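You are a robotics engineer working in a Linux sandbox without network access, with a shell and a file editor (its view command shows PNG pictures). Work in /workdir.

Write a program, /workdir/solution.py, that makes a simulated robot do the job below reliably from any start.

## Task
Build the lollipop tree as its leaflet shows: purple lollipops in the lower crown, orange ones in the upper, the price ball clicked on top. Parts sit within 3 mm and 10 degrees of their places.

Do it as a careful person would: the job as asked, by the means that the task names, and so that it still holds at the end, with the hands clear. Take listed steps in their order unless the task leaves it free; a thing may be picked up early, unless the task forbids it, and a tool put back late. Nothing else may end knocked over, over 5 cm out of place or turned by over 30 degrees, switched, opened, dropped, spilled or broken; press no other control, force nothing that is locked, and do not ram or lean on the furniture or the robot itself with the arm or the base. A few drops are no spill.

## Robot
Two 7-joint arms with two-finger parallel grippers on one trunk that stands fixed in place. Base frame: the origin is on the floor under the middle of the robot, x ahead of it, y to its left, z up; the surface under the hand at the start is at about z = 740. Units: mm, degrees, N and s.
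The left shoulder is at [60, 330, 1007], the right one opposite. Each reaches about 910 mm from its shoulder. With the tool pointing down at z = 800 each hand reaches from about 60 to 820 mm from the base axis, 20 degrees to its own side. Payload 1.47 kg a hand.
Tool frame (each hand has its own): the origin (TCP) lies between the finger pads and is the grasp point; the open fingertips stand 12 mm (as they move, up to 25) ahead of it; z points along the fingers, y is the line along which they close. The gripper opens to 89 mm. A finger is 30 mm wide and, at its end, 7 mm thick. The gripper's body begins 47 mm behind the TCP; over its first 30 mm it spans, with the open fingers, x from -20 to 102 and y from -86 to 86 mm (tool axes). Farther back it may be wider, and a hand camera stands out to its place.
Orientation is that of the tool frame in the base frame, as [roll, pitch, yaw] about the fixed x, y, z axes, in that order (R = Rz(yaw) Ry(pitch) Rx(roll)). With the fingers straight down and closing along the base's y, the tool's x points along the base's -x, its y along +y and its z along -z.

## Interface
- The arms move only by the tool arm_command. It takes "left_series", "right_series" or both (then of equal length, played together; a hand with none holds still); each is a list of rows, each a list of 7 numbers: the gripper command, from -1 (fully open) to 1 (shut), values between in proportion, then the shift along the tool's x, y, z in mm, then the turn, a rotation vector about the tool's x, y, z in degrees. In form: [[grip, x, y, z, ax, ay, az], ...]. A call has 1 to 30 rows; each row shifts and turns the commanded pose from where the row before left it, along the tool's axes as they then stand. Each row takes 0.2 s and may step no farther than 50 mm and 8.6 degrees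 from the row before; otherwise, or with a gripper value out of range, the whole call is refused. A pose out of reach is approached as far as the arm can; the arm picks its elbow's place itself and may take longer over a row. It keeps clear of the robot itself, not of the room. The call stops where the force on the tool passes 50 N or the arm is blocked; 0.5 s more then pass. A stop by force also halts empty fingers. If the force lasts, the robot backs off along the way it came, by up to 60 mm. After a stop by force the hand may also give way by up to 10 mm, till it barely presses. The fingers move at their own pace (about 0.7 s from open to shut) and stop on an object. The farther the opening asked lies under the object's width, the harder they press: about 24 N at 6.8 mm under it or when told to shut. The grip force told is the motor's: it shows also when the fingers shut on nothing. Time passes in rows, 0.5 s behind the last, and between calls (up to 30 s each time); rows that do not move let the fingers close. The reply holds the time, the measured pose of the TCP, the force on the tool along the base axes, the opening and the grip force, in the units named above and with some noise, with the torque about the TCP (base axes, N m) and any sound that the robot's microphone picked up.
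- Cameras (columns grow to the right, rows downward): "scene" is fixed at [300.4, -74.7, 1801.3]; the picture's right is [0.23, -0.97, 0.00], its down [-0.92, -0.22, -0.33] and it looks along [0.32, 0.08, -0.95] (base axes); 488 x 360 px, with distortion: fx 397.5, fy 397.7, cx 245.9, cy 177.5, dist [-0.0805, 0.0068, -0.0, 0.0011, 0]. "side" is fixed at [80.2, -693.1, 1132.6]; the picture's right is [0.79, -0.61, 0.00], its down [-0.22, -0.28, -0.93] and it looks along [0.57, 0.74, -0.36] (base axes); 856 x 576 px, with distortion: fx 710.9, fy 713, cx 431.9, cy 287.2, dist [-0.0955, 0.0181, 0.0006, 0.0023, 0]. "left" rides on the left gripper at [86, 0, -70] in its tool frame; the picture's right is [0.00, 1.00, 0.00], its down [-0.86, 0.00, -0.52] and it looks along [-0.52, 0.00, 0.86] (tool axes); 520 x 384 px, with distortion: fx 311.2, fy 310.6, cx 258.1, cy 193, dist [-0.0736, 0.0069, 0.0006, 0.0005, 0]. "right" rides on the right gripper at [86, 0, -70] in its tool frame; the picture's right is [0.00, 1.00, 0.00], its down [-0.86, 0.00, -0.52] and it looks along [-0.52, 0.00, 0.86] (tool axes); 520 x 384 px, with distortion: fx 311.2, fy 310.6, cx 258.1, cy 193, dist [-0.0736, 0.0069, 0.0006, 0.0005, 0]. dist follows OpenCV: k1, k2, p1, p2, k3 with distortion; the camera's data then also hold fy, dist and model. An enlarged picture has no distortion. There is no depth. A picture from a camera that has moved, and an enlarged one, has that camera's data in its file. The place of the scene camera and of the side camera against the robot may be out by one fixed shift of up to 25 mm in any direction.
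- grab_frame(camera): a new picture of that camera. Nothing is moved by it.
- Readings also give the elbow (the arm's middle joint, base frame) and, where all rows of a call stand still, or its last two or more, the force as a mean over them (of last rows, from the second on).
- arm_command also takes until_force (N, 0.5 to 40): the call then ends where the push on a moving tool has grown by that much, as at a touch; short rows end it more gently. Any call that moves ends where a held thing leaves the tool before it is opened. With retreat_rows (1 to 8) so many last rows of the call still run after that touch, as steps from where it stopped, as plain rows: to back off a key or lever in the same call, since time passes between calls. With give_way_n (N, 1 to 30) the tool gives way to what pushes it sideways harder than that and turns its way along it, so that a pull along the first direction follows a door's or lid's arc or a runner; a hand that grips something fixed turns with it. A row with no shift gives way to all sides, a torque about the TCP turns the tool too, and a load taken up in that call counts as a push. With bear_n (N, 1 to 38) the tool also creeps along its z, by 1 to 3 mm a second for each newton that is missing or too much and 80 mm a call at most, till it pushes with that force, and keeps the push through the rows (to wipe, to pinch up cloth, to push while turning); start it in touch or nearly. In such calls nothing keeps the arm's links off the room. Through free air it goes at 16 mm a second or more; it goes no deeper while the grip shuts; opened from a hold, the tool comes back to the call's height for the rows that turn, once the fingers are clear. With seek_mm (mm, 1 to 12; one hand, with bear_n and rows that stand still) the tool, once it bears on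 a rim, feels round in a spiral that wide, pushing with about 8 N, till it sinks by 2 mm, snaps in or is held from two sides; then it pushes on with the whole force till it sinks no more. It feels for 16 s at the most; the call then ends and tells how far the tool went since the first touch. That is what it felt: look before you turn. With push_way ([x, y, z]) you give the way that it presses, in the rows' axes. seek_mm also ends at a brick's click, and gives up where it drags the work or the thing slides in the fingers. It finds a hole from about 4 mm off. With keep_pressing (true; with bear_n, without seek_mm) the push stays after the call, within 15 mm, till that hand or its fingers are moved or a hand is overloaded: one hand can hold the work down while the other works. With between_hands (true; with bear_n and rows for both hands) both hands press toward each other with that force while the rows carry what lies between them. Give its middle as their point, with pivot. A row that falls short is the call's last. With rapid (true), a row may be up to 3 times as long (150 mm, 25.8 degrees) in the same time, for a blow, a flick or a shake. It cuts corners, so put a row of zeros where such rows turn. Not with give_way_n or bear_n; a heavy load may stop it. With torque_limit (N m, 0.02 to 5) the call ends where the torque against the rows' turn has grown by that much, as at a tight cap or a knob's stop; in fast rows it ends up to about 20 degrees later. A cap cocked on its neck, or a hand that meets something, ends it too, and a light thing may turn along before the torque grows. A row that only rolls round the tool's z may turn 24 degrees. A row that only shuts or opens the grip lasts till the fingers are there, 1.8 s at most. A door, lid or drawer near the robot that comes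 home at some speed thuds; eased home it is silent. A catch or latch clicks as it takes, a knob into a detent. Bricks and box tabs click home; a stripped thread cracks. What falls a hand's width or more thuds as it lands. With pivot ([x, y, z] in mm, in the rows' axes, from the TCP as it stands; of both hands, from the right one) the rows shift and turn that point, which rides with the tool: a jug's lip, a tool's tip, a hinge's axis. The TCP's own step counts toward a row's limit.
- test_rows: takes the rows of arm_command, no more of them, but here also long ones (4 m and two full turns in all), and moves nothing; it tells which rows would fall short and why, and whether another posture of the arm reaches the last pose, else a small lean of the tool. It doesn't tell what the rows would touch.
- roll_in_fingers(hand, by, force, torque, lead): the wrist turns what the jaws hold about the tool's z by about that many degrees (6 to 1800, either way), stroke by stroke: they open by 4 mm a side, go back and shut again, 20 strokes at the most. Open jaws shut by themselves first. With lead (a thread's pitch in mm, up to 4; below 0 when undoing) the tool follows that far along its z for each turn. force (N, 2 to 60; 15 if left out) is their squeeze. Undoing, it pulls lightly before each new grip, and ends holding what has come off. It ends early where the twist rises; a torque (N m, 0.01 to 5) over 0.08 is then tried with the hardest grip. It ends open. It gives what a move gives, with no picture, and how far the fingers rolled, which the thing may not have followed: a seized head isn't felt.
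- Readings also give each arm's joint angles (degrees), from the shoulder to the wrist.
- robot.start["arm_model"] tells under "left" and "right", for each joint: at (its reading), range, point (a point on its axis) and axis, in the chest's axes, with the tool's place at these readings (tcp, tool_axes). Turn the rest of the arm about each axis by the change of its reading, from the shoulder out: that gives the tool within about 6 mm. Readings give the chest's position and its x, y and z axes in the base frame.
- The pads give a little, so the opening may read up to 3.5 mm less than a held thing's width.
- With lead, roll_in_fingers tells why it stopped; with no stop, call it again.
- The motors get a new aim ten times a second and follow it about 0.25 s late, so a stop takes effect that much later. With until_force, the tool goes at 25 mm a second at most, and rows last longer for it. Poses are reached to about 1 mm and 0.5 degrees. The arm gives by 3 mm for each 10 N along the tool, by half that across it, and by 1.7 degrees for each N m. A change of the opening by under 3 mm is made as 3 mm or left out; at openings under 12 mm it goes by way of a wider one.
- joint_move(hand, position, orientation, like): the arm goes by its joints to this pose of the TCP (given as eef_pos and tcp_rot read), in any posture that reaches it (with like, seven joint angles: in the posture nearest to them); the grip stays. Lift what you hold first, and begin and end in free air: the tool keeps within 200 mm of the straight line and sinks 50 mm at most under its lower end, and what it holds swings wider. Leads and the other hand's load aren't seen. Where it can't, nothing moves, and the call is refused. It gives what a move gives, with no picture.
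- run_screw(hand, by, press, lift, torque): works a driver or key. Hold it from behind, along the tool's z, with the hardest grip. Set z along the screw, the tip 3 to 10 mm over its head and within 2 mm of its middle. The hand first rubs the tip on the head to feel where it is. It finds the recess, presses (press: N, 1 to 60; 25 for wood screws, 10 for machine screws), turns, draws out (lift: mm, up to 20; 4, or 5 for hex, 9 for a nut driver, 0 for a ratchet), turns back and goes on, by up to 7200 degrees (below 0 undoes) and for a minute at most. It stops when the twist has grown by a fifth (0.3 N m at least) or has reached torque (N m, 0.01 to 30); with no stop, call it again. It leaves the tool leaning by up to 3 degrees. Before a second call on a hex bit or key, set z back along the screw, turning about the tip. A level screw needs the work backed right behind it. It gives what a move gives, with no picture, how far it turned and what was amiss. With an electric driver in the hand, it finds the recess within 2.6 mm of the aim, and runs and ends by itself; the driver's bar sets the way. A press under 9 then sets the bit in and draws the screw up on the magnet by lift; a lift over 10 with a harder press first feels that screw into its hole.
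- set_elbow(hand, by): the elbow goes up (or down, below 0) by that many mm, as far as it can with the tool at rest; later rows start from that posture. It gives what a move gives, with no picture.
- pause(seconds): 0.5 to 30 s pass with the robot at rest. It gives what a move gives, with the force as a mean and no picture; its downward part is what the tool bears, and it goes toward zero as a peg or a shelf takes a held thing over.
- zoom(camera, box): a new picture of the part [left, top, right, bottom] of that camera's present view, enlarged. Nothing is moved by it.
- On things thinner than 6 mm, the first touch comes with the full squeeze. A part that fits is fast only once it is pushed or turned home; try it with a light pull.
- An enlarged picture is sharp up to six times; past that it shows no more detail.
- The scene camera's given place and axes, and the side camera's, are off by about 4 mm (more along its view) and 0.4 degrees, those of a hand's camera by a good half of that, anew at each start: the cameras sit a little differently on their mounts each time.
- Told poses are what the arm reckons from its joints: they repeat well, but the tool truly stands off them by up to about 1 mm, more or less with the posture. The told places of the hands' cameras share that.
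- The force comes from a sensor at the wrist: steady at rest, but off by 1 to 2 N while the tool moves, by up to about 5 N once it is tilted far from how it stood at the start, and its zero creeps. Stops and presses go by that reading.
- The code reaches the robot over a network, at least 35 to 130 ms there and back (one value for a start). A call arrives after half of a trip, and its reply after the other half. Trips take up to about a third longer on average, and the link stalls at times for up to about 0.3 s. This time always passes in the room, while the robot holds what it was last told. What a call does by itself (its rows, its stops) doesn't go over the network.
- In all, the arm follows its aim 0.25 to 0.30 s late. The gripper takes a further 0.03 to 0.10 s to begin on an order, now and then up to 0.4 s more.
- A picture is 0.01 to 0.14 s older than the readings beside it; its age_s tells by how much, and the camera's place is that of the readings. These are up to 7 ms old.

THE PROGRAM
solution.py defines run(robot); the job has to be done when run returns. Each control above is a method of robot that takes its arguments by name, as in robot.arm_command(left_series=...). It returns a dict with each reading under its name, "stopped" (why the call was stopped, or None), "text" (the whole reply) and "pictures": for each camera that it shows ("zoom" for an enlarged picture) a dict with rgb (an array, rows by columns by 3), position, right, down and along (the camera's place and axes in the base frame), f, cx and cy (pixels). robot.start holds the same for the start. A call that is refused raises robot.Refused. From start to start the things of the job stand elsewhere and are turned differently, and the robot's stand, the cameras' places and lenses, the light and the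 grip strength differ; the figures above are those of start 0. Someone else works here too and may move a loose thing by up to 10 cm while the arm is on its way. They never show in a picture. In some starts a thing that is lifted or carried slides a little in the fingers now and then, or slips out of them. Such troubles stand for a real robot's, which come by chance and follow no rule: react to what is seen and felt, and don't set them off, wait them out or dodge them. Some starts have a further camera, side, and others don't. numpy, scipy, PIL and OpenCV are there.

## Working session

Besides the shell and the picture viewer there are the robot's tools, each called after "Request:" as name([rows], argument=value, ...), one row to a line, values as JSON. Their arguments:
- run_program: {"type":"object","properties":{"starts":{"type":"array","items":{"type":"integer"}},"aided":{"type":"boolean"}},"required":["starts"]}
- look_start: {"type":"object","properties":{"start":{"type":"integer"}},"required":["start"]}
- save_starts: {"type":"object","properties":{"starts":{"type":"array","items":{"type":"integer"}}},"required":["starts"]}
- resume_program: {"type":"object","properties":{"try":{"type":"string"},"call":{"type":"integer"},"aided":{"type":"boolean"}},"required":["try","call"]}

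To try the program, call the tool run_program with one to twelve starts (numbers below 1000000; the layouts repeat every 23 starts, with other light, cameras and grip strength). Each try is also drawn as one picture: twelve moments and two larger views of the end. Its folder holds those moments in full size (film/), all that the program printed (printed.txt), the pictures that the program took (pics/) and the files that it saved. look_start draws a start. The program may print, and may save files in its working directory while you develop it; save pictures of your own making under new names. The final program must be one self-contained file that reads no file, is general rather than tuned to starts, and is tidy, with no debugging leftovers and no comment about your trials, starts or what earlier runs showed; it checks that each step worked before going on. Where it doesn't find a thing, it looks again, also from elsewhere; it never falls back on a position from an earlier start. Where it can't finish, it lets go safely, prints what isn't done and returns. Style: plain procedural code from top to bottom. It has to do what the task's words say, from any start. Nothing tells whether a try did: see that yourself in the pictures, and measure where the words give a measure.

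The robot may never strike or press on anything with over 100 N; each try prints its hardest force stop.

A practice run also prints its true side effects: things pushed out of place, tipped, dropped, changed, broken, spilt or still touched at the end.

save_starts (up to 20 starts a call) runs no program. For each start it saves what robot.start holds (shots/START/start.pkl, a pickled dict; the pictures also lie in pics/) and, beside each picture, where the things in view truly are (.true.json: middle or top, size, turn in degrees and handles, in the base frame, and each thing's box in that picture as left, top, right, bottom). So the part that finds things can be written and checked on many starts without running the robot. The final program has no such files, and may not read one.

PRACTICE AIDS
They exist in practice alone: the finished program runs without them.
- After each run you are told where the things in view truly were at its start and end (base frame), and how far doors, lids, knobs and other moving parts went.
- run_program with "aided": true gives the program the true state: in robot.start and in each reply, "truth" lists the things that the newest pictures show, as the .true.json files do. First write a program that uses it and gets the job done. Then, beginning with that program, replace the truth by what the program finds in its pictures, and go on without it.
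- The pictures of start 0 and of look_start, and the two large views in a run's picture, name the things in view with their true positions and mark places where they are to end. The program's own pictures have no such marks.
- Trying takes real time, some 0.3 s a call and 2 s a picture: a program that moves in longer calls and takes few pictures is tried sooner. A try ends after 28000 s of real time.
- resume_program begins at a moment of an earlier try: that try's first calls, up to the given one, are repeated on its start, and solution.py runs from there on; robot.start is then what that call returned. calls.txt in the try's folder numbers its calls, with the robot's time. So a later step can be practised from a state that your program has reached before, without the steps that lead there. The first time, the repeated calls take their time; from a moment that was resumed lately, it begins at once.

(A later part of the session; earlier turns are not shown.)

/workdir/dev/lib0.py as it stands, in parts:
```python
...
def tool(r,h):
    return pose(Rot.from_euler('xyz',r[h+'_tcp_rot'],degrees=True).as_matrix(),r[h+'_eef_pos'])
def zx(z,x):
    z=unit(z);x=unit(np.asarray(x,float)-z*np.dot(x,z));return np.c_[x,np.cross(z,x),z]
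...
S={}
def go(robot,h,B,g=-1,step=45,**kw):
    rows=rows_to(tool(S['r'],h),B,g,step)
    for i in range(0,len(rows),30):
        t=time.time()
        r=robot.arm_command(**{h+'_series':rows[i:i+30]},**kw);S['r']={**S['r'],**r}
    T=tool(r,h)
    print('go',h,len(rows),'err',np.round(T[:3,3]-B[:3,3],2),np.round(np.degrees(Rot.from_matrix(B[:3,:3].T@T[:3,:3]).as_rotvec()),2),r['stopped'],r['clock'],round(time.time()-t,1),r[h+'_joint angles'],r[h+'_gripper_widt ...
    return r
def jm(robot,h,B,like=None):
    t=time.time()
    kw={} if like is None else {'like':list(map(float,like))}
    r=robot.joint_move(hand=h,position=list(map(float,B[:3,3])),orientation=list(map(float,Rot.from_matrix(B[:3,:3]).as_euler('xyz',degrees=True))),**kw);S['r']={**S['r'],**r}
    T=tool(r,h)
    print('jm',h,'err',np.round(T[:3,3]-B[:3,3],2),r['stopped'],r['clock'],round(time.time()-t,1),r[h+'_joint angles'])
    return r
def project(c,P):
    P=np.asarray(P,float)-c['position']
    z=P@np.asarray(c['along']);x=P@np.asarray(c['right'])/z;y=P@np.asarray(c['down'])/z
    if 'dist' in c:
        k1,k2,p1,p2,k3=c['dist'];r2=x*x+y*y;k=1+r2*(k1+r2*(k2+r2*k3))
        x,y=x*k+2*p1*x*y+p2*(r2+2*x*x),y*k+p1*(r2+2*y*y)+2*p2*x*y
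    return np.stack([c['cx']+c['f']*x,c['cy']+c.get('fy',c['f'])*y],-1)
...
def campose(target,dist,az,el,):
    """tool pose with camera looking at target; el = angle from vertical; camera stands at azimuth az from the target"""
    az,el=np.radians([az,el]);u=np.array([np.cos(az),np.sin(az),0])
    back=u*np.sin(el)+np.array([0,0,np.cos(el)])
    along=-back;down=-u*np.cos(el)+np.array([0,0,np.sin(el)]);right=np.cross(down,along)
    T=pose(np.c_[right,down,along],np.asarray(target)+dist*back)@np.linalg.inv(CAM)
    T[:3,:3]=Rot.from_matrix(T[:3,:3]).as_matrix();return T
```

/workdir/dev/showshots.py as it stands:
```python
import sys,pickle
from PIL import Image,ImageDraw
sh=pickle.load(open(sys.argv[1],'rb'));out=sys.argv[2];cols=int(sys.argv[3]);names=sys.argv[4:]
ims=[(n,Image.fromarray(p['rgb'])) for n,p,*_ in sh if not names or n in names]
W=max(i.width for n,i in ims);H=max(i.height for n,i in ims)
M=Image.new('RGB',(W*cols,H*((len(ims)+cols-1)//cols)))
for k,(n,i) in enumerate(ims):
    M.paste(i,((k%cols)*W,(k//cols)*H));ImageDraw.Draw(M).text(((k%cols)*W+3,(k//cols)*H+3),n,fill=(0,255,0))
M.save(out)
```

```bash
mkdir -p /workdir/src; cd /workdir; cat > src/10_geometry.py <<'EOF'


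# ---------------------------------------------------------------- geometry

def unit(v):
    v = np.asarray(v, float)
    return v / np.maximum(np.linalg.norm(v, axis=-1, keepdims=True), 1e-12)


def length(v):
    return np.linalg.norm(v, axis=-1)


def wrap(angle, period=360.0):
    return (angle + period / 2) % period - period / 2


def shift(x, y, z):
    """Poses (4 x 4) that only translate; the arguments may be arrays."""
    p = np.stack(np.broadcast_arrays(x, y, z), -1)
    pose = np.tile(np.eye(4), p.shape[:-1] + (1, 1))
    pose[..., :3, 3] = p
    return pose


def turn(axis, degrees):
    """Poses that only turn, about "x", "y" or "z"; the angle may be an array."""
    angle = np.radians(degrees)
    i, j = {"x": (1, 2), "y": (2, 0), "z": (0, 1)}[axis]
    pose = np.tile(np.eye(4), np.shape(angle) + (1, 1))
    pose[..., i, i] = pose[..., j, j] = np.cos(angle)
    pose[..., j, i] = np.sin(angle)
    pose[..., i, j] = -np.sin(angle)
    return pose


def frame(origin, z, x=None):
    """The pose at origin with that z axis and an x axis as near to x as can be."""
    z = unit(z)
    if x is None:
        x = np.where(np.abs(z[..., 2:]) > 0.9, [1.0, 0.0, 0.0], UP)
    y = unit(np.cross(z, x))
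    pose = np.tile(np.eye(4), y.shape[:-1] + (1, 1))
    pose[..., :3, 0], pose[..., :3, 1], pose[..., :3, 2], pose[..., :3, 3] = np.cross(y, z), y, z, origin
    return pose


def small_move(six):
    """The pose for a shift (mm) and a rotation vector (degrees)."""
    pose = shift(*six[:3])
    pose[:3, :3] = Rotation.from_rotvec(six[3:], degrees=True).as_matrix()
    return pose


def place(pose, points):
    """Points (n x 3) given in a frame, or in each of many frames, in the parent's axes."""
    return np.asarray(points, float) @ np.swapaxes(pose[..., :3, :3], -1, -2) + pose[..., None, :3, 3]


def spot(pose, x, y, z):
    return pose[..., :3, :3] @ np.array([x, y, z], float) + pose[..., :3, 3]


def angle_between(a, b):
    return np.degrees(np.arccos(np.clip(np.sum(unit(a) * unit(b), -1), -1, 1)))


def grid(*ranges):
    """All combinations of the ranges' values, as one flat array for each range."""
    return [g.ravel() for g in np.meshgrid(*[np.asarray(r, float) for r in ranges], indexing="ij")]
EOF
cat > src/20_kinematics.py <<'EOF'


# ---------------------------------------------------------------- kinematics

def arm_links(start, hand):
    """An arm's link vectors at zero joint angles, where its axes lie along z and y in turn."""
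    model = start["arm_model"][hand]
    carried, points, signs = np.eye(4), [], []
    for point, axis, angle in zip(model["point"], model["axis"], model["at"]):
        points.append(spot(carried, *point))
        signs.append(np.sign(np.sum(carried[:3, :3] @ axis)))
        back = small_move(np.r_[0, 0, 0, -angle * unit(axis)])
        carried = carried @ shift(*point) @ back @ inv(shift(*point))
    flat = np.array([1.0, 0.0, 1.0])
    return {"shoulder": points[0] + start["chest position"],
            "upper": (points[3] - points[0]) * flat,
            "fore": (points[5] - points[3]) * flat,
            "hand": (spot(carried, *model["tcp"]) - points[5]) * flat,
            "signs": np.array(signs), "range": np.array(model["range"], float)}


def link_poses(arm, joints):
    """The frames of the elbow (before and after its joint), the wrist and the tool."""
    a = np.moveaxis(np.asarray(joints) * arm["signs"], -1, 0)
    upper = shift(*arm["shoulder"]) @ turn("z", a[0]) @ turn("y", a[1]) @ turn("z", a[2]) @ shift(*arm["upper"])
    fore = upper @ turn("y", a[3])
    wrist = fore @ shift(*arm["fore"]) @ turn("z", a[4]) @ turn("y", a[5])
    return upper, fore, wrist, wrist @ shift(*arm["hand"]) @ turn("z", a[6] + 180)


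def postures(arm, tools):
    """Joint angles that reach the tool poses: (which pose, angles, awkwardness) for each found.

    The last joint is sampled; the other six follow in closed form.
    """
    def slope(x, z):
        return np.degrees(np.arctan2(x, z))

    upper, fore, hand = arm["upper"], arm["fore"], arm["hand"]
    which, a7 = grid(range(len(tools)), np.arange(-168, 169, 3))
    which = which.astype(int)
    sx, sy, sz = spot(inv(tools), *arm["shoulder"])[which].T
    c7, s7 = np.cos(np.radians(a7)), np.sin(np.radians(a7))
    reach = np.stack([c7 * sx - s7 * sy, s7 * sx + c7 * sy, -sz], -1) - hand
    stretch = (length(reach) ** 2 - upper @ upper - fore @ fore) / (2 * length(upper) * length(fore))
    a4 = slope(*upper[::2]) - slope(*fore[::2]) + np.degrees(np.arccos(np.clip(stretch, -1, 1)))
    bend = np.radians(slope(*upper[::2]) - a4)
    vx, vz = fore[0] + length(upper) * np.sin(bend), fore[2] + length(upper) * np.cos(bend)
    good = (stretch < 0.96) & (stretch > -0.85) & (np.abs(reach[:, 1]) < 0.97 * np.abs(vx))
    which, a7, a4, vx, vz, reach = (np.concatenate([v[good]] * 2) for v in (which, a7, a4, vx, vz, reach))
    a5 = np.degrees(np.arcsin(-reach[:, 1] / vx))
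    a5[good.sum():] = wrap(180 - a5[good.sum():])
    a6 = wrap(slope(vx * np.cos(np.radians(a5)), vz) - slope(reach[:, 0], reach[:, 2]))
    good = (np.abs(a5) < 135) & (a6 > 8) & (a6 < 160)
    which, a4, a5, a6, a7 = (v[good] for v in (which, a4, a5, a6, a7))
    wrist = tools[which] @ turn("z", -a7 - 180) @ shift(*-hand)
    elbow = wrist @ turn("y", -a6) @ turn("z", -a5) @ shift(*-fore) @ turn("y", -a4)
    a1, a3 = slope(elbow[:, 1, 2], elbow[:, 0, 2]), slope(elbow[:, 2, 1], -elbow[:, 2, 0])
    a2 = np.degrees(np.arccos(np.clip(elbow[:, 2, 2], -1, 1)))
    flip = np.abs(a1) + np.abs(a3) > 180
    a1, a2, a3 = wrap(a1 + 180 * flip), np.where(flip, -a2, a2), wrap(a3 + 180 * flip)
    joints = np.stack([a1, a2, a3, a4, a5, a6, a7], -1) * arm["signs"]
    spare = np.minimum(joints - arm["range"][:, 0], arm["range"][:, 1] - joints).min(-1, initial=180)
    swivel = angle_between(elbow[:, :3, 1], np.cross(UP, wrist[:, :3, 3] - arm["shoulder"]))
    awkward = ((swivel / 45) ** 2 + (a5 / 110) ** 2 + (np.maximum(22 - spare, 0) / 14) ** 2
               + (np.maximum(62 - a4, 0) / 18) ** 2 + (np.maximum(a6 - 130, 0) / 20) ** 2)
    good = (spare > 6) & (swivel < 85)
    return which[good], joints[good], awkward[good]
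EOF
cat > dev/hdr.py <<'EOF'
import numpy as np, cv2, time, pickle
from numpy.linalg import inv
from scipy.spatial.transform import Rotation
UP=np.array([0,0,1.])
EOF
cat dev/hdr.py dev/lib0.py src/10* src/20* > solution.py; cat >> solution.py <<'EOF'
def best(arm,Ts):
    w,q,c=postures(arm,np.array(Ts))
    if not len(w): return None
    i=np.argmin(c);return Ts[w[i]],q[i],c[i]
def run(robot):
    S['r']=robot.start
    arms={h:arm_links(robot.start,h) for h in('left','right')}
    shots=[]
    def snap(name,cam,box=None):
        r=robot.zoom(camera=cam,box=[int(b) for b in box]) if box else robot.grab_frame(camera=cam)
        p=list(r['pictures'].values())[0]
        shots.append((name,p,{k:v for k,v in S['r'].items() if k not in('pictures',)},cam))
    def jgo(h,T):
        T,q,c=best(arms[h],[T]);print('want',np.round(q),round(c,2));jm(robot,h,T,q)
    down=lambda x,y,z,yaw,t=0:shift(x,y,z)@turn('z',yaw)@turn('y',-t)@turn('x',180)
    side=robot.start['pictures']['side']
    P=np.array([480,-170,900.]);v=unit(P+[0,0,30]-side['position'])
    z=unit(np.array([0,0,-1])-v*(-v[2]))
    for nm,x,gs in [('y',-np.cross(z,v),[0.45]),('x',v,[-1,0,0.45,1])]:
        jgo('right',pose(zx(z,x),P))
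        for g in gs:
            r=robot.arm_command(right_series=[[g,0,0,0,0,0,0]]*2);S['r']=r
            u=project(side,P-z*50)
            snap(f'{nm}{g}','side',[u[0]-170,u[1]-115,u[0]+170,u[1]+115])
    for h,s in(('left',1),('right',-1)):
        robot.arm_command(**{h+'_series':[[1,0,0,0,0,0,0]]})
    jgo('right',down(330,-380,1080,0,20));jgo('left',down(330,330,1080,0,20))
    snap('park','side');snap('parkscene','scene')
    for h,s in(('left',1),('right',-1)):
        jgo(h,down(600,270*s,1150,0,40));snap('survey'+h,h);snap('s'+h,'scene')
        jgo(h,down(330,350*s,1080,0,20));snap('survey2'+h,h)
    for h,nm,tg,d,w in [('left','stand',[599,36,880],170,50),('left','narrow',[412,51,762],170,110),('left','wide',[650,480,760],190,130),('left','spacer',[647,278,756],150,65),('left','lolly',[470,247,748],170,125),('right','ball',[779,-138,757],170,80),('right','purple',[451,-316,748],170,125),('right','stand2',[599,36,880],170,50)]:
        for az,el,roll in [(0,0,0),(0,0,70),(0,0,-70),(0,35,0),(60,45,0),(-60,45,0),(120,55,0),(-120,55,0),(160,65,0)]:
            if nm=='ball' and el and abs(az)<100: continue
            if nm=='wide' and (roll or abs(az)==60 or az==-120): az,el,roll=az*.5,el*.7,roll*.4
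            T=campose(tg,d,az+roll,el)
            b=best(arms[h],[T])
            if b is None or b[2]>3: print('skip',nm,az,el);continue
            try:
                Tn=tool(S['r'],h)
                if Tn[2,3]<960 and (el==0 and roll==0 or abs(b[1][6]-S['r'][h+'_joint angles'][6])>100):
                    Tn[2,3]=980;go(robot,h,Tn,-1)
                    Tu=T.copy();Tu[2,3]=max(Tu[2,3],980)
                    if best(arms[h],[Tu]): jm(robot,h,Tu,b[1])
                jm(robot,h,T,b[1]);print('   want',np.round(b[1]))
            except robot.Refused as e:
                print('refused',nm,az,el,e);continue
            S['r']=robot.arm_command(**{h+'_series':[[-1,0,0,0,0,0,0]]})
            snap(f'{nm}_{az+roll}_{el}',h,[258-w,193-w*.738,258+w,193+w*.738])
            if 'stand' in nm: snap(f'{nm}full_{az+roll}_{el}',h)
        Tn=tool(S['r'],h);Tn[2,3]=max(Tn[2,3],980);go(robot,h,Tn,-1)
        jgo(h,down(330,350*(1 if h=='left' else -1),1080,0,20))
    pickle.dump(shots,open('shots.pkl','wb'))
    print('\n'*1500)
EOF
cat > dev/t3.py <<'EOF'
exec(open('/workdir/solution.py').read())
d=pickle.load(open(f'/workdir/shots/0/start.pkl','rb'))
for h in('left','right'):
    a=arm_links(d,h);T=tool(d,h)
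    print(np.round(link_poses(a,d[h+'_joint angles'])[3]-T,2)[:3,3])
    t=time.time();w,q,c=postures(a,np.array([T]*1000));print(time.time()-t,len(w))
    print(abs(link_poses(a,q)[3]-T).max(),np.round(q[np.argmin(c)]),c.min())
EOF
python3 dev/t3.py
```

```text
[-0.03 -0.04 -0.05]
0.07744646072387695 26000
5.115907697472721e-13 [  37.  -22.  -15.  126.   -6.   75. -156.] 0.07845899717124824
[-0.5   0.66  0.03]
0.04082179069519043 24000
6.679101716144942e-13 [  21.   -8.    6.  112.    1.   76. -153.] 0.0007061091943119072
```

Request:
run_program(starts=[0], aided=true)

```text
start 0: the program ran to its end; ended at 451 s after 326 calls; force stops 2, the hardest at 50 N; side effects: lolly bar a was pushed out of place; picture: runs/004_start0/film.png
truly, at the start (base frame, mm): black tree stand middle [599.0, 36.0, 817.0], turned -172.0 degrees; wide crown middle [650.0, 480.0, 761.0], turned -82.0 degrees; lollipop middle [692.0, 186.0, 748.0], turned 14.0 degrees; lollipop middle [759.0, 397.0, 748.0], turned -3.0 degrees; lollipop middle [357.0, 375.0, 748.0], turned -176.0 degrees; lollipop middle [451.0, -316.0, 748.0], turned -41.0 degrees; lollipop middle [626.0, -347.0, 748.0], turned 26.0 degrees; narrow crown middle [412.0, 51.0, 761.0], turned -91.0 degrees; lollipop middle [470.0, 247.0, 748.0], turned -12.0 degrees; lollipop middle [544.0, 143.0, 748.0], turned 58.0 degrees; lollipop middle [701.0, -107.0, 748.0], turned -42.0 degrees; lollipop middle [411.0, -107.0, 748.0], turned -4.0 degrees; lollipop middle [585.0, -113.0, 748.0], turned 161.0 degrees; white spacer middle [647.0, 278.0, 755.0], turned 32.0 degrees; red price ball middle [779.0, -138.0, 757.0], turned 167.0 degrees; wooden lollipop rack middle [540.0, -185.0, 756.0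], turned -90.0 degrees
truly, at the end (base frame, mm): black tree stand middle [599.0, 36.0, 817.0], turned -172.0 degrees; wide crown middle [650.0, 480.0, 761.0], turned -82.0 degrees; lollipop middle [692.0, 186.0, 748.0], turned 14.0 degrees; lollipop middle [759.0, 397.0, 748.0], turned -3.0 degrees; lollipop middle [357.0, 375.0, 748.0], turned -176.0 degrees; lollipop middle [451.0, -316.0, 748.0], turned -41.0 degrees; lollipop middle [626.0, -347.0, 748.0], turned 26.0 degrees; narrow crown middle [404.0, 72.0, 767.0], turned -153.0 degrees; lollipop middle [470.0, 247.0, 748.0], turned -12.0 degrees; lollipop middle [547.0, 130.0, 748.0], turned 55.0 degrees; lollipop middle [701.0, -107.0, 748.0], turned -42.0 degrees; lollipop middle [411.0, -107.0, 748.0], turned -4.0 degrees; lollipop middle [585.0, -113.0, 748.0], turned 161.0 degrees; white spacer middle [691.0, 267.0, 755.0], turned 38.0 degrees; red price ball middle [779.0, -138.0, 757.0], turned 167.0 degrees; thick gum packet middle [541.0, -453.0, 758.0], turned 0.0 degrees
.8, 84.7, -74.6]
   want [ 51.  46. -11.  55. -15.  85. -75.]
go right 1 err [0.2 0.2 1. ] [-0.2  0.1  0. ] None 432.1 0.8 [50.3, 47.2, -10.4, 48.5, -15.7, 90.0, -76.4] 88.8 []
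jm right err [ 0.14  0.26 -0.2 ] None 437.1 3.4 [21.1, 15.2, 9.6, 103.4, 14.1, 41.5, 141.0]
jm right err [ 0.34  0.06 -0.4 ] None 438.1 0.7 [21.2, 17.2, 9.7, 106.0, 14.8, 37.0, 139.7]
   want [ 18.  17.  14. 106.  13.  37. 141.]
go right 1 err [-0.6  0.7  0.3] [0.1 0.  0. ] None 440.0 0.6 [21.5, 15.1, 9.3, 103.4, 14.0, 41.6, 141.1] 88.8 []
jm right err [-0.08  0.67  0.1 ] None 445.4 4.1 [53.0, 20.7, -7.6, 95.7, -35.2, 54.6, -95.2]
jm right err [ 0.02 -0.23 -0.05] None 446.4 0.9 [52.8, 22.8, -7.8, 98.7, -37.2, 50.2, -91.7]
   want [ 56.  23. -12.  99. -35.  49. -93.]
go right 1 err [ 0.3 -0.2 -0.5] [0.  0.1 0. ] None 448.2 0.7 [52.3, 20.6, -6.9, 95.8, -35.5, 54.6, -95.0] 88.8 []
want [ -6. -59.  -0. 148.   2.  71.  -6.] 0.0
jm right err [ 0.1  0.  -0.8] None 450.8 2.9 [-5.2, -59.6, -0.4, 148.5, 1.6, 71.0, -5.6]
```

```bash
cd /workdir; grep -v '^$' runs/004*/printed.txt | cut -c1-200 | head -48; grep -E 'refused|skip|stopped' runs/004*/printed.txt | cut -c1-300
```

```text
want [  24.   12.    1.  112.   -9.   72. -114.] 0.01
jm right err [ 0.1 -0.6 -0.6] None 1.5 0.7 [22.9, 12.0, 1.8, 112.0, -8.6, 71.5, -113.8]
want [ 24.  12.   1. 112.  -9.  72. -24.] 0.01
jm right err [-0.4 -0.3  0. ] None 5.8 1.1 [24.5, 11.8, 0.2, 112.1, -8.3, 71.5, -24.0]
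want [-14. -58.  -0. 148.   5.  71. -15.] 0.0
jm right err [-0.2  0.4 -0.3] None 16.1 1.2 [-13.3, -58.3, -0.6, 147.7, 4.4, 71.1, -14.5]
want [ -0. -60.   0. 148.   0.  71.  -0.] 0.0
jm left err [-0.3  0.1  0.2] None 19.7 2.3 [0.1, -59.9, -0.2, 148.4, 0.0, 71.3, 0.1]
want [  5. -15.   2. 119.  -7.  36.  12.] 0.0
jm left err [0.  0.  0.3] None 21.6 1.1 [4.3, -14.5, 3.0, 119.0, -6.7, 36.3, 11.6]
want [ -6. -59.  -0. 148.   2.  71.  -6.] 0.0
jm left err [-0.4  0.   0.1] None 23.4 1.2 [-5.3, -59.7, -0.4, 148.4, 1.7, 71.2, -5.6]
want [  6. -15.   2. 119.  -7.  36.  12.] 0.0
jm right err [ 0.7 -0.2 -0.4] None 25.2 1.4 [4.7, -14.5, 2.5, 119.2, -7.1, 35.9, 11.5]
want [ -6. -59.  -0. 148.   2.  71.  -6.] 0.0
jm right err [ 0.1 -0.1 -0.2] None 27.1 1.2 [-5.4, -59.5, -0.4, 148.3, 1.8, 71.2, -5.9]
jm left err [0.13 0.1  0.38] None 29.4 2.0 [66.3, 9.7, -33.8, 120.8, -25.6, 27.1, 54.5]
   want [ 69.  10. -37. 121. -25.  27.  54.]
jm left err [-0.1  -0.13  0.38] None 33.1 1.7 [43.3, 41.7, -0.8, 63.6, -27.9, 87.9, 117.2]
   want [ 43.  42.  -1.  63. -28.  88. 117.]
go left 1 err [ 0.1  0.  -1.1] [0. 0. 0.] None 35.7 1.0 [43.7, 41.6, -1.2, 58.6, -27.6, 92.4, 114.7] 88.8 []
jm left err [ 0.4  -0.17  0.1 ] None 40.9 3.4 [-11.8, 10.8, 33.5, 112.2, 27.0, 41.0, -67.8]
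jm left err [-0.1  -0.47 -0.12] None 41.8 1.4 [-11.2, 13.5, 33.6, 114.9, 27.6, 36.0, -69.9]
   want [-13.  14.  36. 115.  27.  36. -69.]
jm left err [ 0.12 -0.1  -0.32] None 45.5 2.2 [28.0, 34.1, -0.5, 71.0, 1.9, 78.2, 27.0]
   want [28. 34. -1. 71.  2. 78. 27.]
jm left err [ 0.03  0.23 -0.66] None 48.2 1.4 [21.0, 31.2, 1.0, 77.2, 13.7, 74.3, 77.8]
   want [21. 31.  2. 78. 13. 74. 78.]
go left 1 err [-0.1  0.3  0. ] [-0.1 -0.  -0. ] None 50.2 0.7 [20.9, 30.6, 1.0, 73.7, 13.5, 78.0, 78.6] 88.8 []
jm left err [ 0.33 -0.33 -0.06] None 53.2 2.2 [33.9, 52.9, -4.5, 38.9, -3.3, 100.6, -29.6]
   want [ 35.  52.  -7.  41.  -2.  99. -30.]
go left 1 err [-0.8  0.2  0.3] [ 0.28  0.4  -0.1 ] None 55.1 0.7 [33.2, 60.5, -4.3, 20.6, -3.3, 110.8, -30.2] 88.8 []
jm left err [-0.46  0.44 -0.1 ] None 59.1 3.4 [1.2, 9.7, 23.2, 110.9, 15.1, 41.5, 134.0]
jm left err [-0.16 -0.46  0.3 ] None 60.0 1.1 [1.7, 12.1, 23.0, 113.4, 15.2, 37.0, 132.9]
   want [  4.  12.  21. 113.  16.  37. 132.]
go left 1 err [0.9 0.9 0.2] [0. 0. 0.] None 62.0 1.0 [1.6, 9.8, 22.7, 110.8, 15.1, 41.6, 133.8] 88.8 []
jm left err [-0.26 -0.54  0.  ] None 66.9 4.7 [48.0, 32.2, -11.1, 73.5, -18.0, 79.1, -77.7]
jm left err [ 0.04 -0.64  0.2 ] None 67.8 1.2 [44.9, 32.7, -6.7, 77.3, -20.6, 75.3, -74.7]
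   want [ 46.  33.  -8.  78. -20.  75. -75.]
jm left err [ 0.02 -0.03  0.65] None 71.2 1.9 [32.5, 4.6, -3.8, 129.8, -20.7, 13.0, -152.4]
   want [  38.    5.   -9.  130.  -20.   12. -153.]
go left 1 err [ 0.   0.7 -0.1] [-0.06  0.   -0.08] None 73.0 0.6 [32.0, 0.9, -2.5, 127.6, -16.4, 18.9, -156.6] 88.8 []
want [ -6. -59.  -0. 148.   2.  71.  -6.] 0.0
jm left err [-0.7  0.1 -0.3] None 76.9 2.5 [-5.5, -59.8, -0.4, 148.5, 1.9, 71.2, -6.0]
jm left err [-0.57 -0.2  -0.12] None 79.4 1.7 [-36.7, -19.8, 84.4, 154.5, -30.6, 8.0, 80.5]
   want [-37. -19.  84. 154. -31.   8.  81.]
jm left err [-0.1   0.07  0.28] None 83.0 2.1 [62.0, 22.6, -8.6, 113.0, -24.6, 65.1, 138.2]
   want [ 63.  23.  -9. 113. -24.  65. 138.]
jm left err [ 7.34 -2.25 74.73] stopped (left hand): the force on the tool passed its limit at 50 N (the readings are from after the stop); the commanded pose is now the measured one 165.3 1.1 [-31.6, 27.6, 6.4, 91.4, 23.9, 62.1, 81.8]
jm left err [-20.6   13.97 -16.92] stopped (left hand): the force on the tool passed its limit at 50 N (the readings are from after the stop); the commanded pose is now the measured one 193.2 1.0 [-56.7, 52.7, 67.3, 122.9, -99.1, 41.5, 74.6]
skip ball 0 0
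skip ball 120 55
skip stand2 0 0
skip stand2 60 45
```

```bash
cd /workdir; cat > dev/t4.py <<'EOF'
exec(open('/workdir/solution.py').read())
sh={n:(p,r,h) for n,p,r,h in pickle.load(open('/workdir/runs/004_start0/shots.pkl','rb'))}
print(list(sh))
out=[]
for n,ax in(('y0.45',0),('x-1',1),('x0.45',1),('x1',1)):
    p,r,_=sh[n];T=tool(r,'right');k=4
    a=np.arange(-90,110,1/k) ;z=np.arange(-160,40,1/k)
    Z,A=np.meshgrid(z,a,indexing='ij');P=np.zeros(Z.shape+(3,));P[...,ax]=A;P[...,2]=Z
    u=project(p,P@T[:3,:3].T+T[:3,3]).astype(np.float32)
    im=cv2.remap(p['rgb'],u[...,0],u[...,1],cv2.INTER_CUBIC)
    im=(255*(im/255.)**.6).astype(np.uint8)
    for x in range(-90,110,10):
        for y in range(-160,40,10): cv2.circle(im,((x+90)*k,(y+160)*k),1,(255,0,0) if x%50==0 or y%50==0 else (0,255,0),-1)
    out.append(im)
cv2.imwrite('/workdir/pics/a.png',np.vstack([np.hstack(out[:2]),np.hstack(out[2:])])[...,::-1])
EOF
python3 dev/t4.py; python3 dev/showshots.py runs/004_start0/shots.pkl pics/b.png 3 surveyleft surveyright survey2left survey2right parkscene sleft
```

```text
['y0.45', 'x-1', 'x0', 'x0.45', 'x1', 'park', 'parkscene', 'surveyleft', 'sleft', 'survey2left', 'surveyright', 'sright', 'survey2right', 'stand_0_0', 'standfull_0_0', 'stand_70_0', 'standfull_70_0', 'stand_-70_0', 'standfull_-70_0', 'stand_0_35', 'standfull_0_35', 'stand_60_45', 'standfull_60_45', 'stand_-60_45', 'standfull_-60_45', 'stand_120_55', 'standfull_120_55', 'stand_-120_55', 'standfull_-120_55', 'stand_160_65', 'standfull_160_65', 'narrow_0_0', 'narrow_70_0', 'narrow_-70_0', 'narrow_0_35', 'narrow_60_45', 'narrow_-60_45', 'narrow_120_55', 'narrow_-120_55', 'narrow_160_65', 'wide_0_0', 'wide_28.0_0.0', 'wide_-28.0_0.0', 'wide_0_35', 'wide_30.0_31.499999999999996', 'wide_-30.0_31.499999999999996',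 'wide_120_55', 'wide_-60.0_38.5', 'wide_160_65', 'spacer_0_0', 'spacer_70_0', 'spacer_-70_0', 'spacer_0_35', 'spacer_60_45', 'spacer_-60_45', 'spacer_120_55', 'spacer_-120_55', 'spacer_160_65', 'lolly_0_0', 'lolly_70_0', 'lolly_-70_0', 'lolly_0_35', 'lolly_60_45', 'lolly_-60_45', 'lolly_120_55', 'lolly_-120_55', 'lolly_160_65', 'ball_0_0', 'ball_70_0', 'ball_-120_55', 'ball_160_65', 'purple_0_0', 'purple_70_0', 'purple_-70_0', 'purple_0_35', 'purple_60_45', 'purple_-60_45', 'purple_120_55', 'purple_-120_55', 'purple_160_65', 'stand2_0_0', 'stand2full_0_0', 'stand2_70_0', 'stand2full_70_0', 'stand2_0_35', 'stand2full_0_35', 'stand2_-60_45', 'stand2full_-60_45', 'stand2_120_55', 'stand2full_120_55', 'stand2_-120_55', 'stand2full_-120_55', 'stand2_160_65', 'stand2full_160_65']
```

View /workdir/pics/a.png

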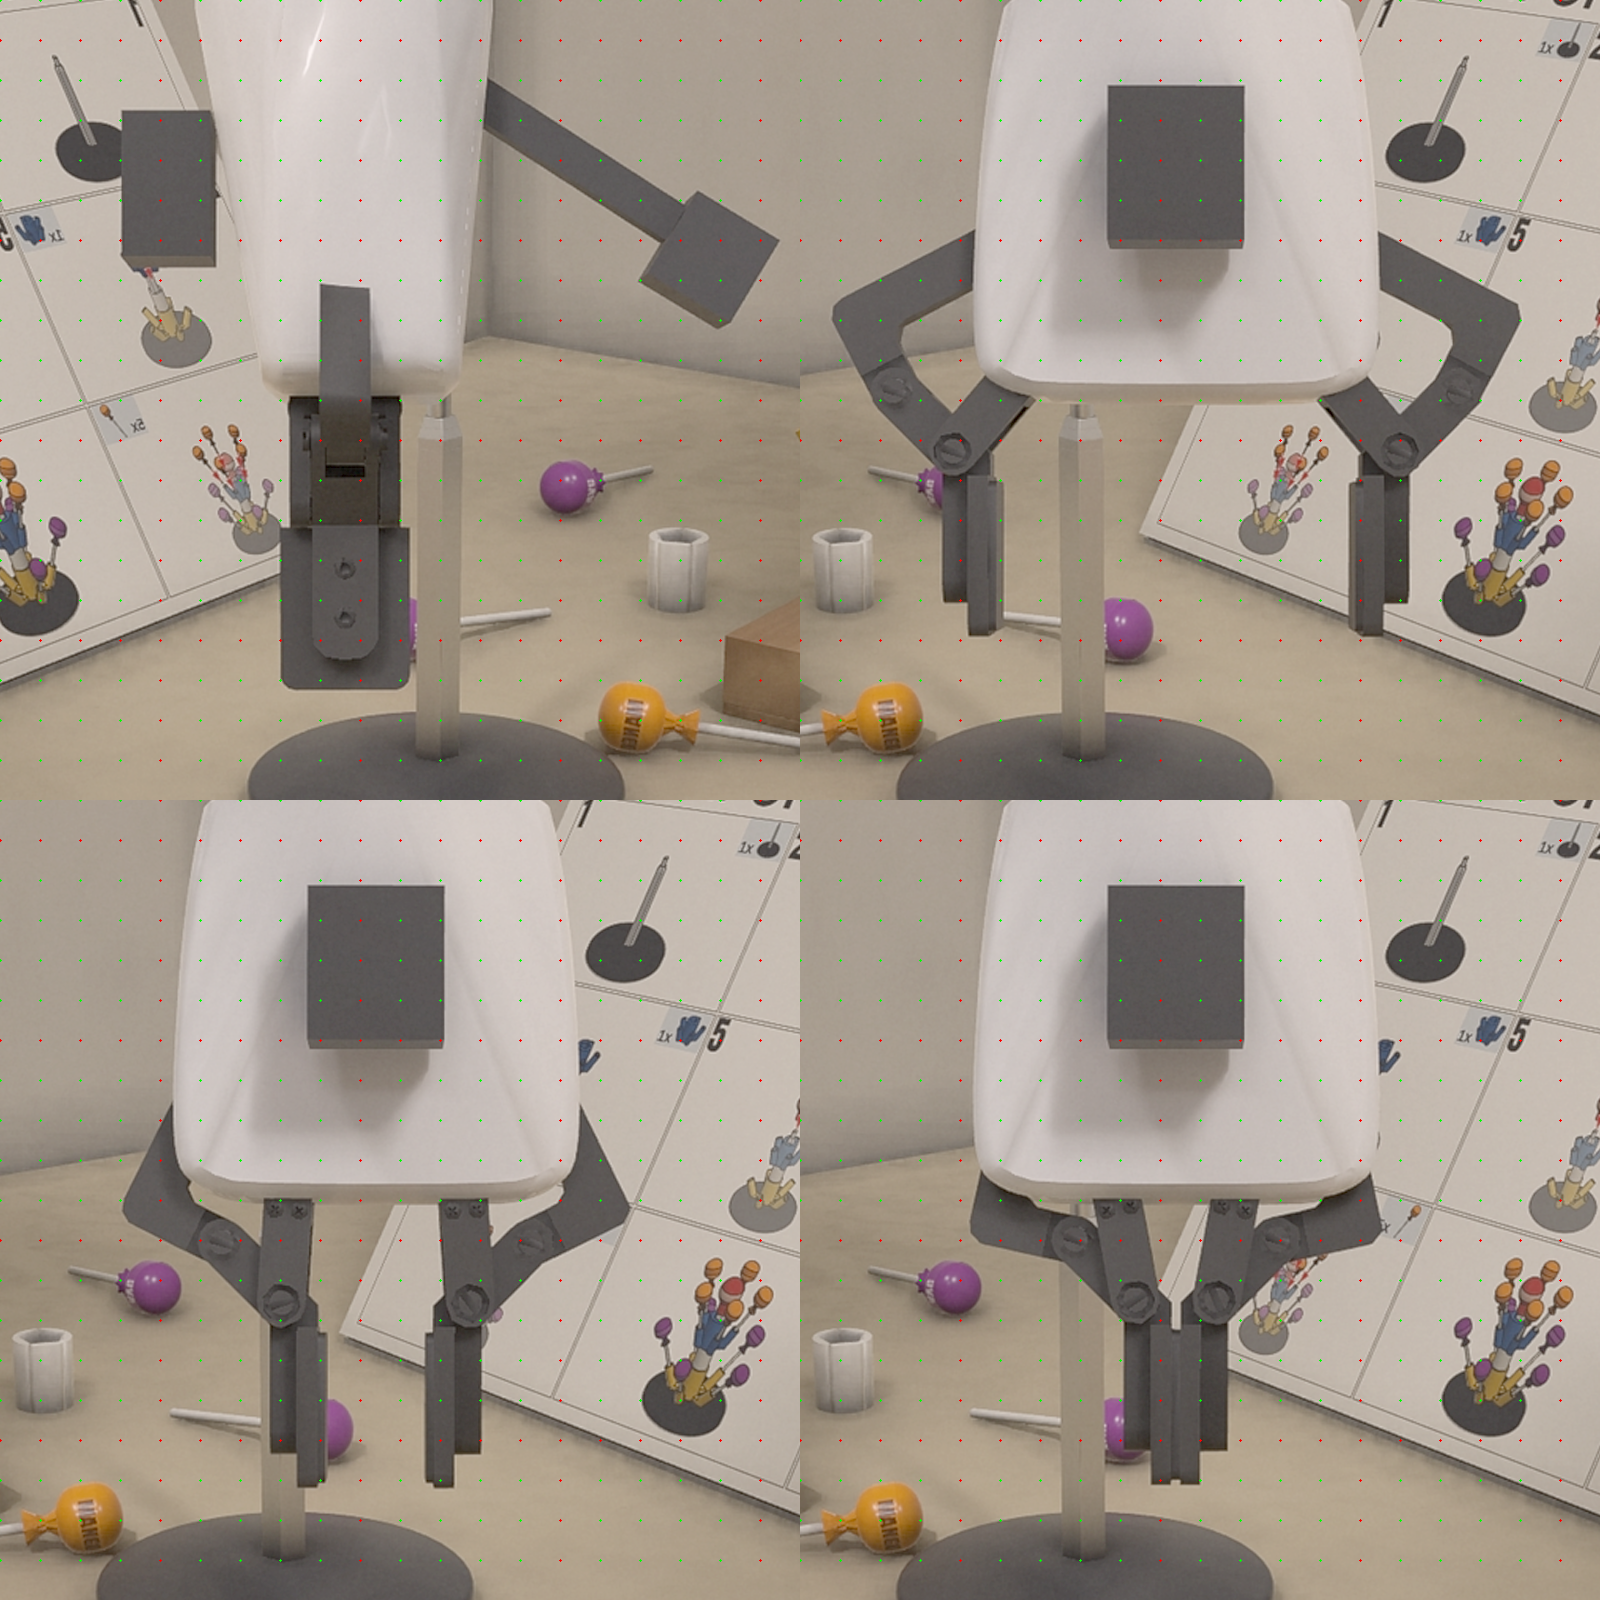

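View /workdir/pics/b.png

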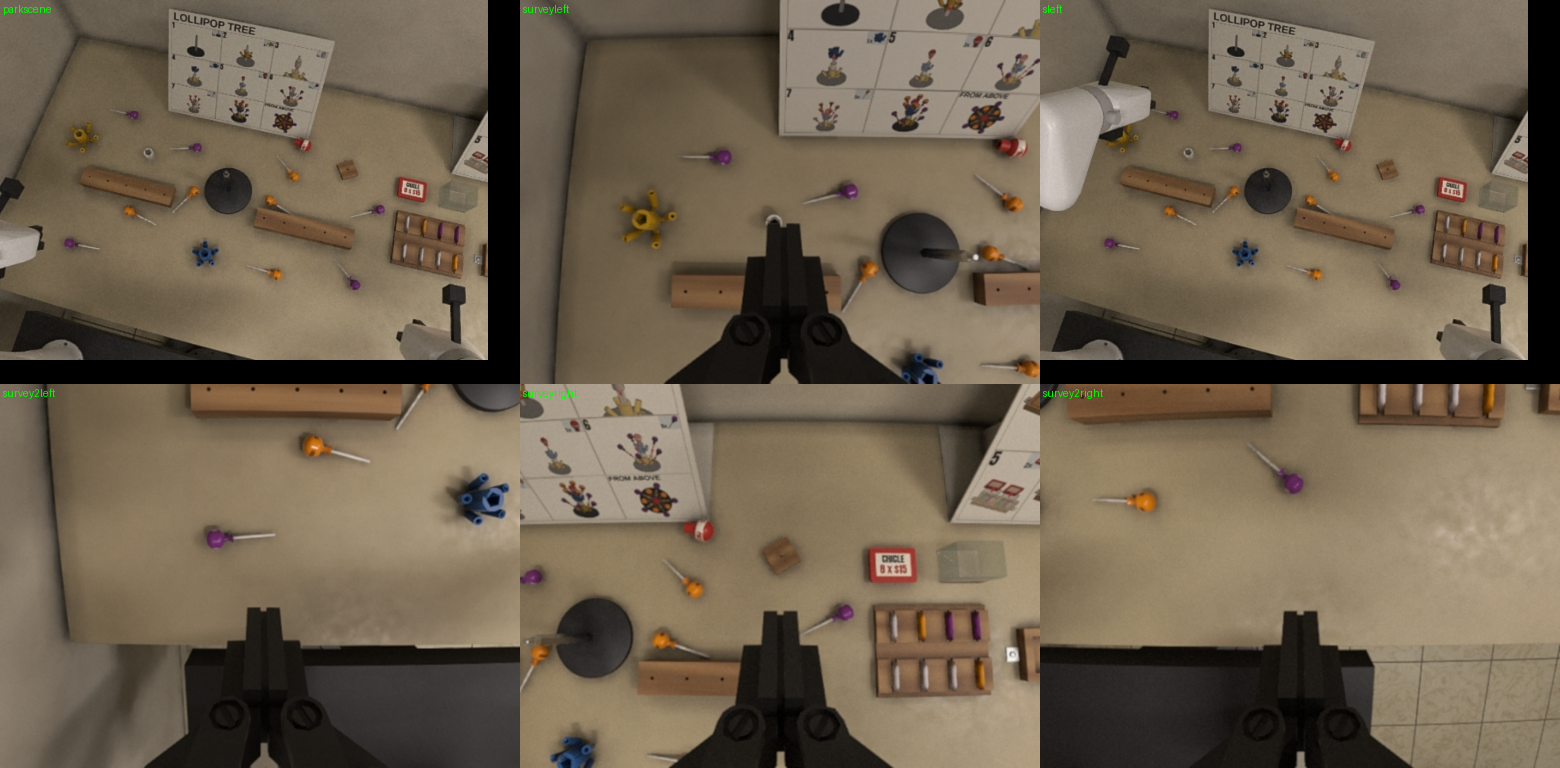

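```bash
cd /workdir; python3 dev/showshots.py runs/004_start0/shots.pkl pics/b.png 4 stand_0_0 stand_0_35 stand_120_55 stand_160_65 standfull_120_55 narrow_0_0 narrow_160_65 wide_0_0 wide_120_55 wide_160_65 spacer_0_0 spacer_60_45 lolly_0_0 lolly_0_35 ball_0_0 ball_-120_55 ball_160_65 purple_0_0 purple_-60_45 stand2_0_0
```

```text
(no output)
```

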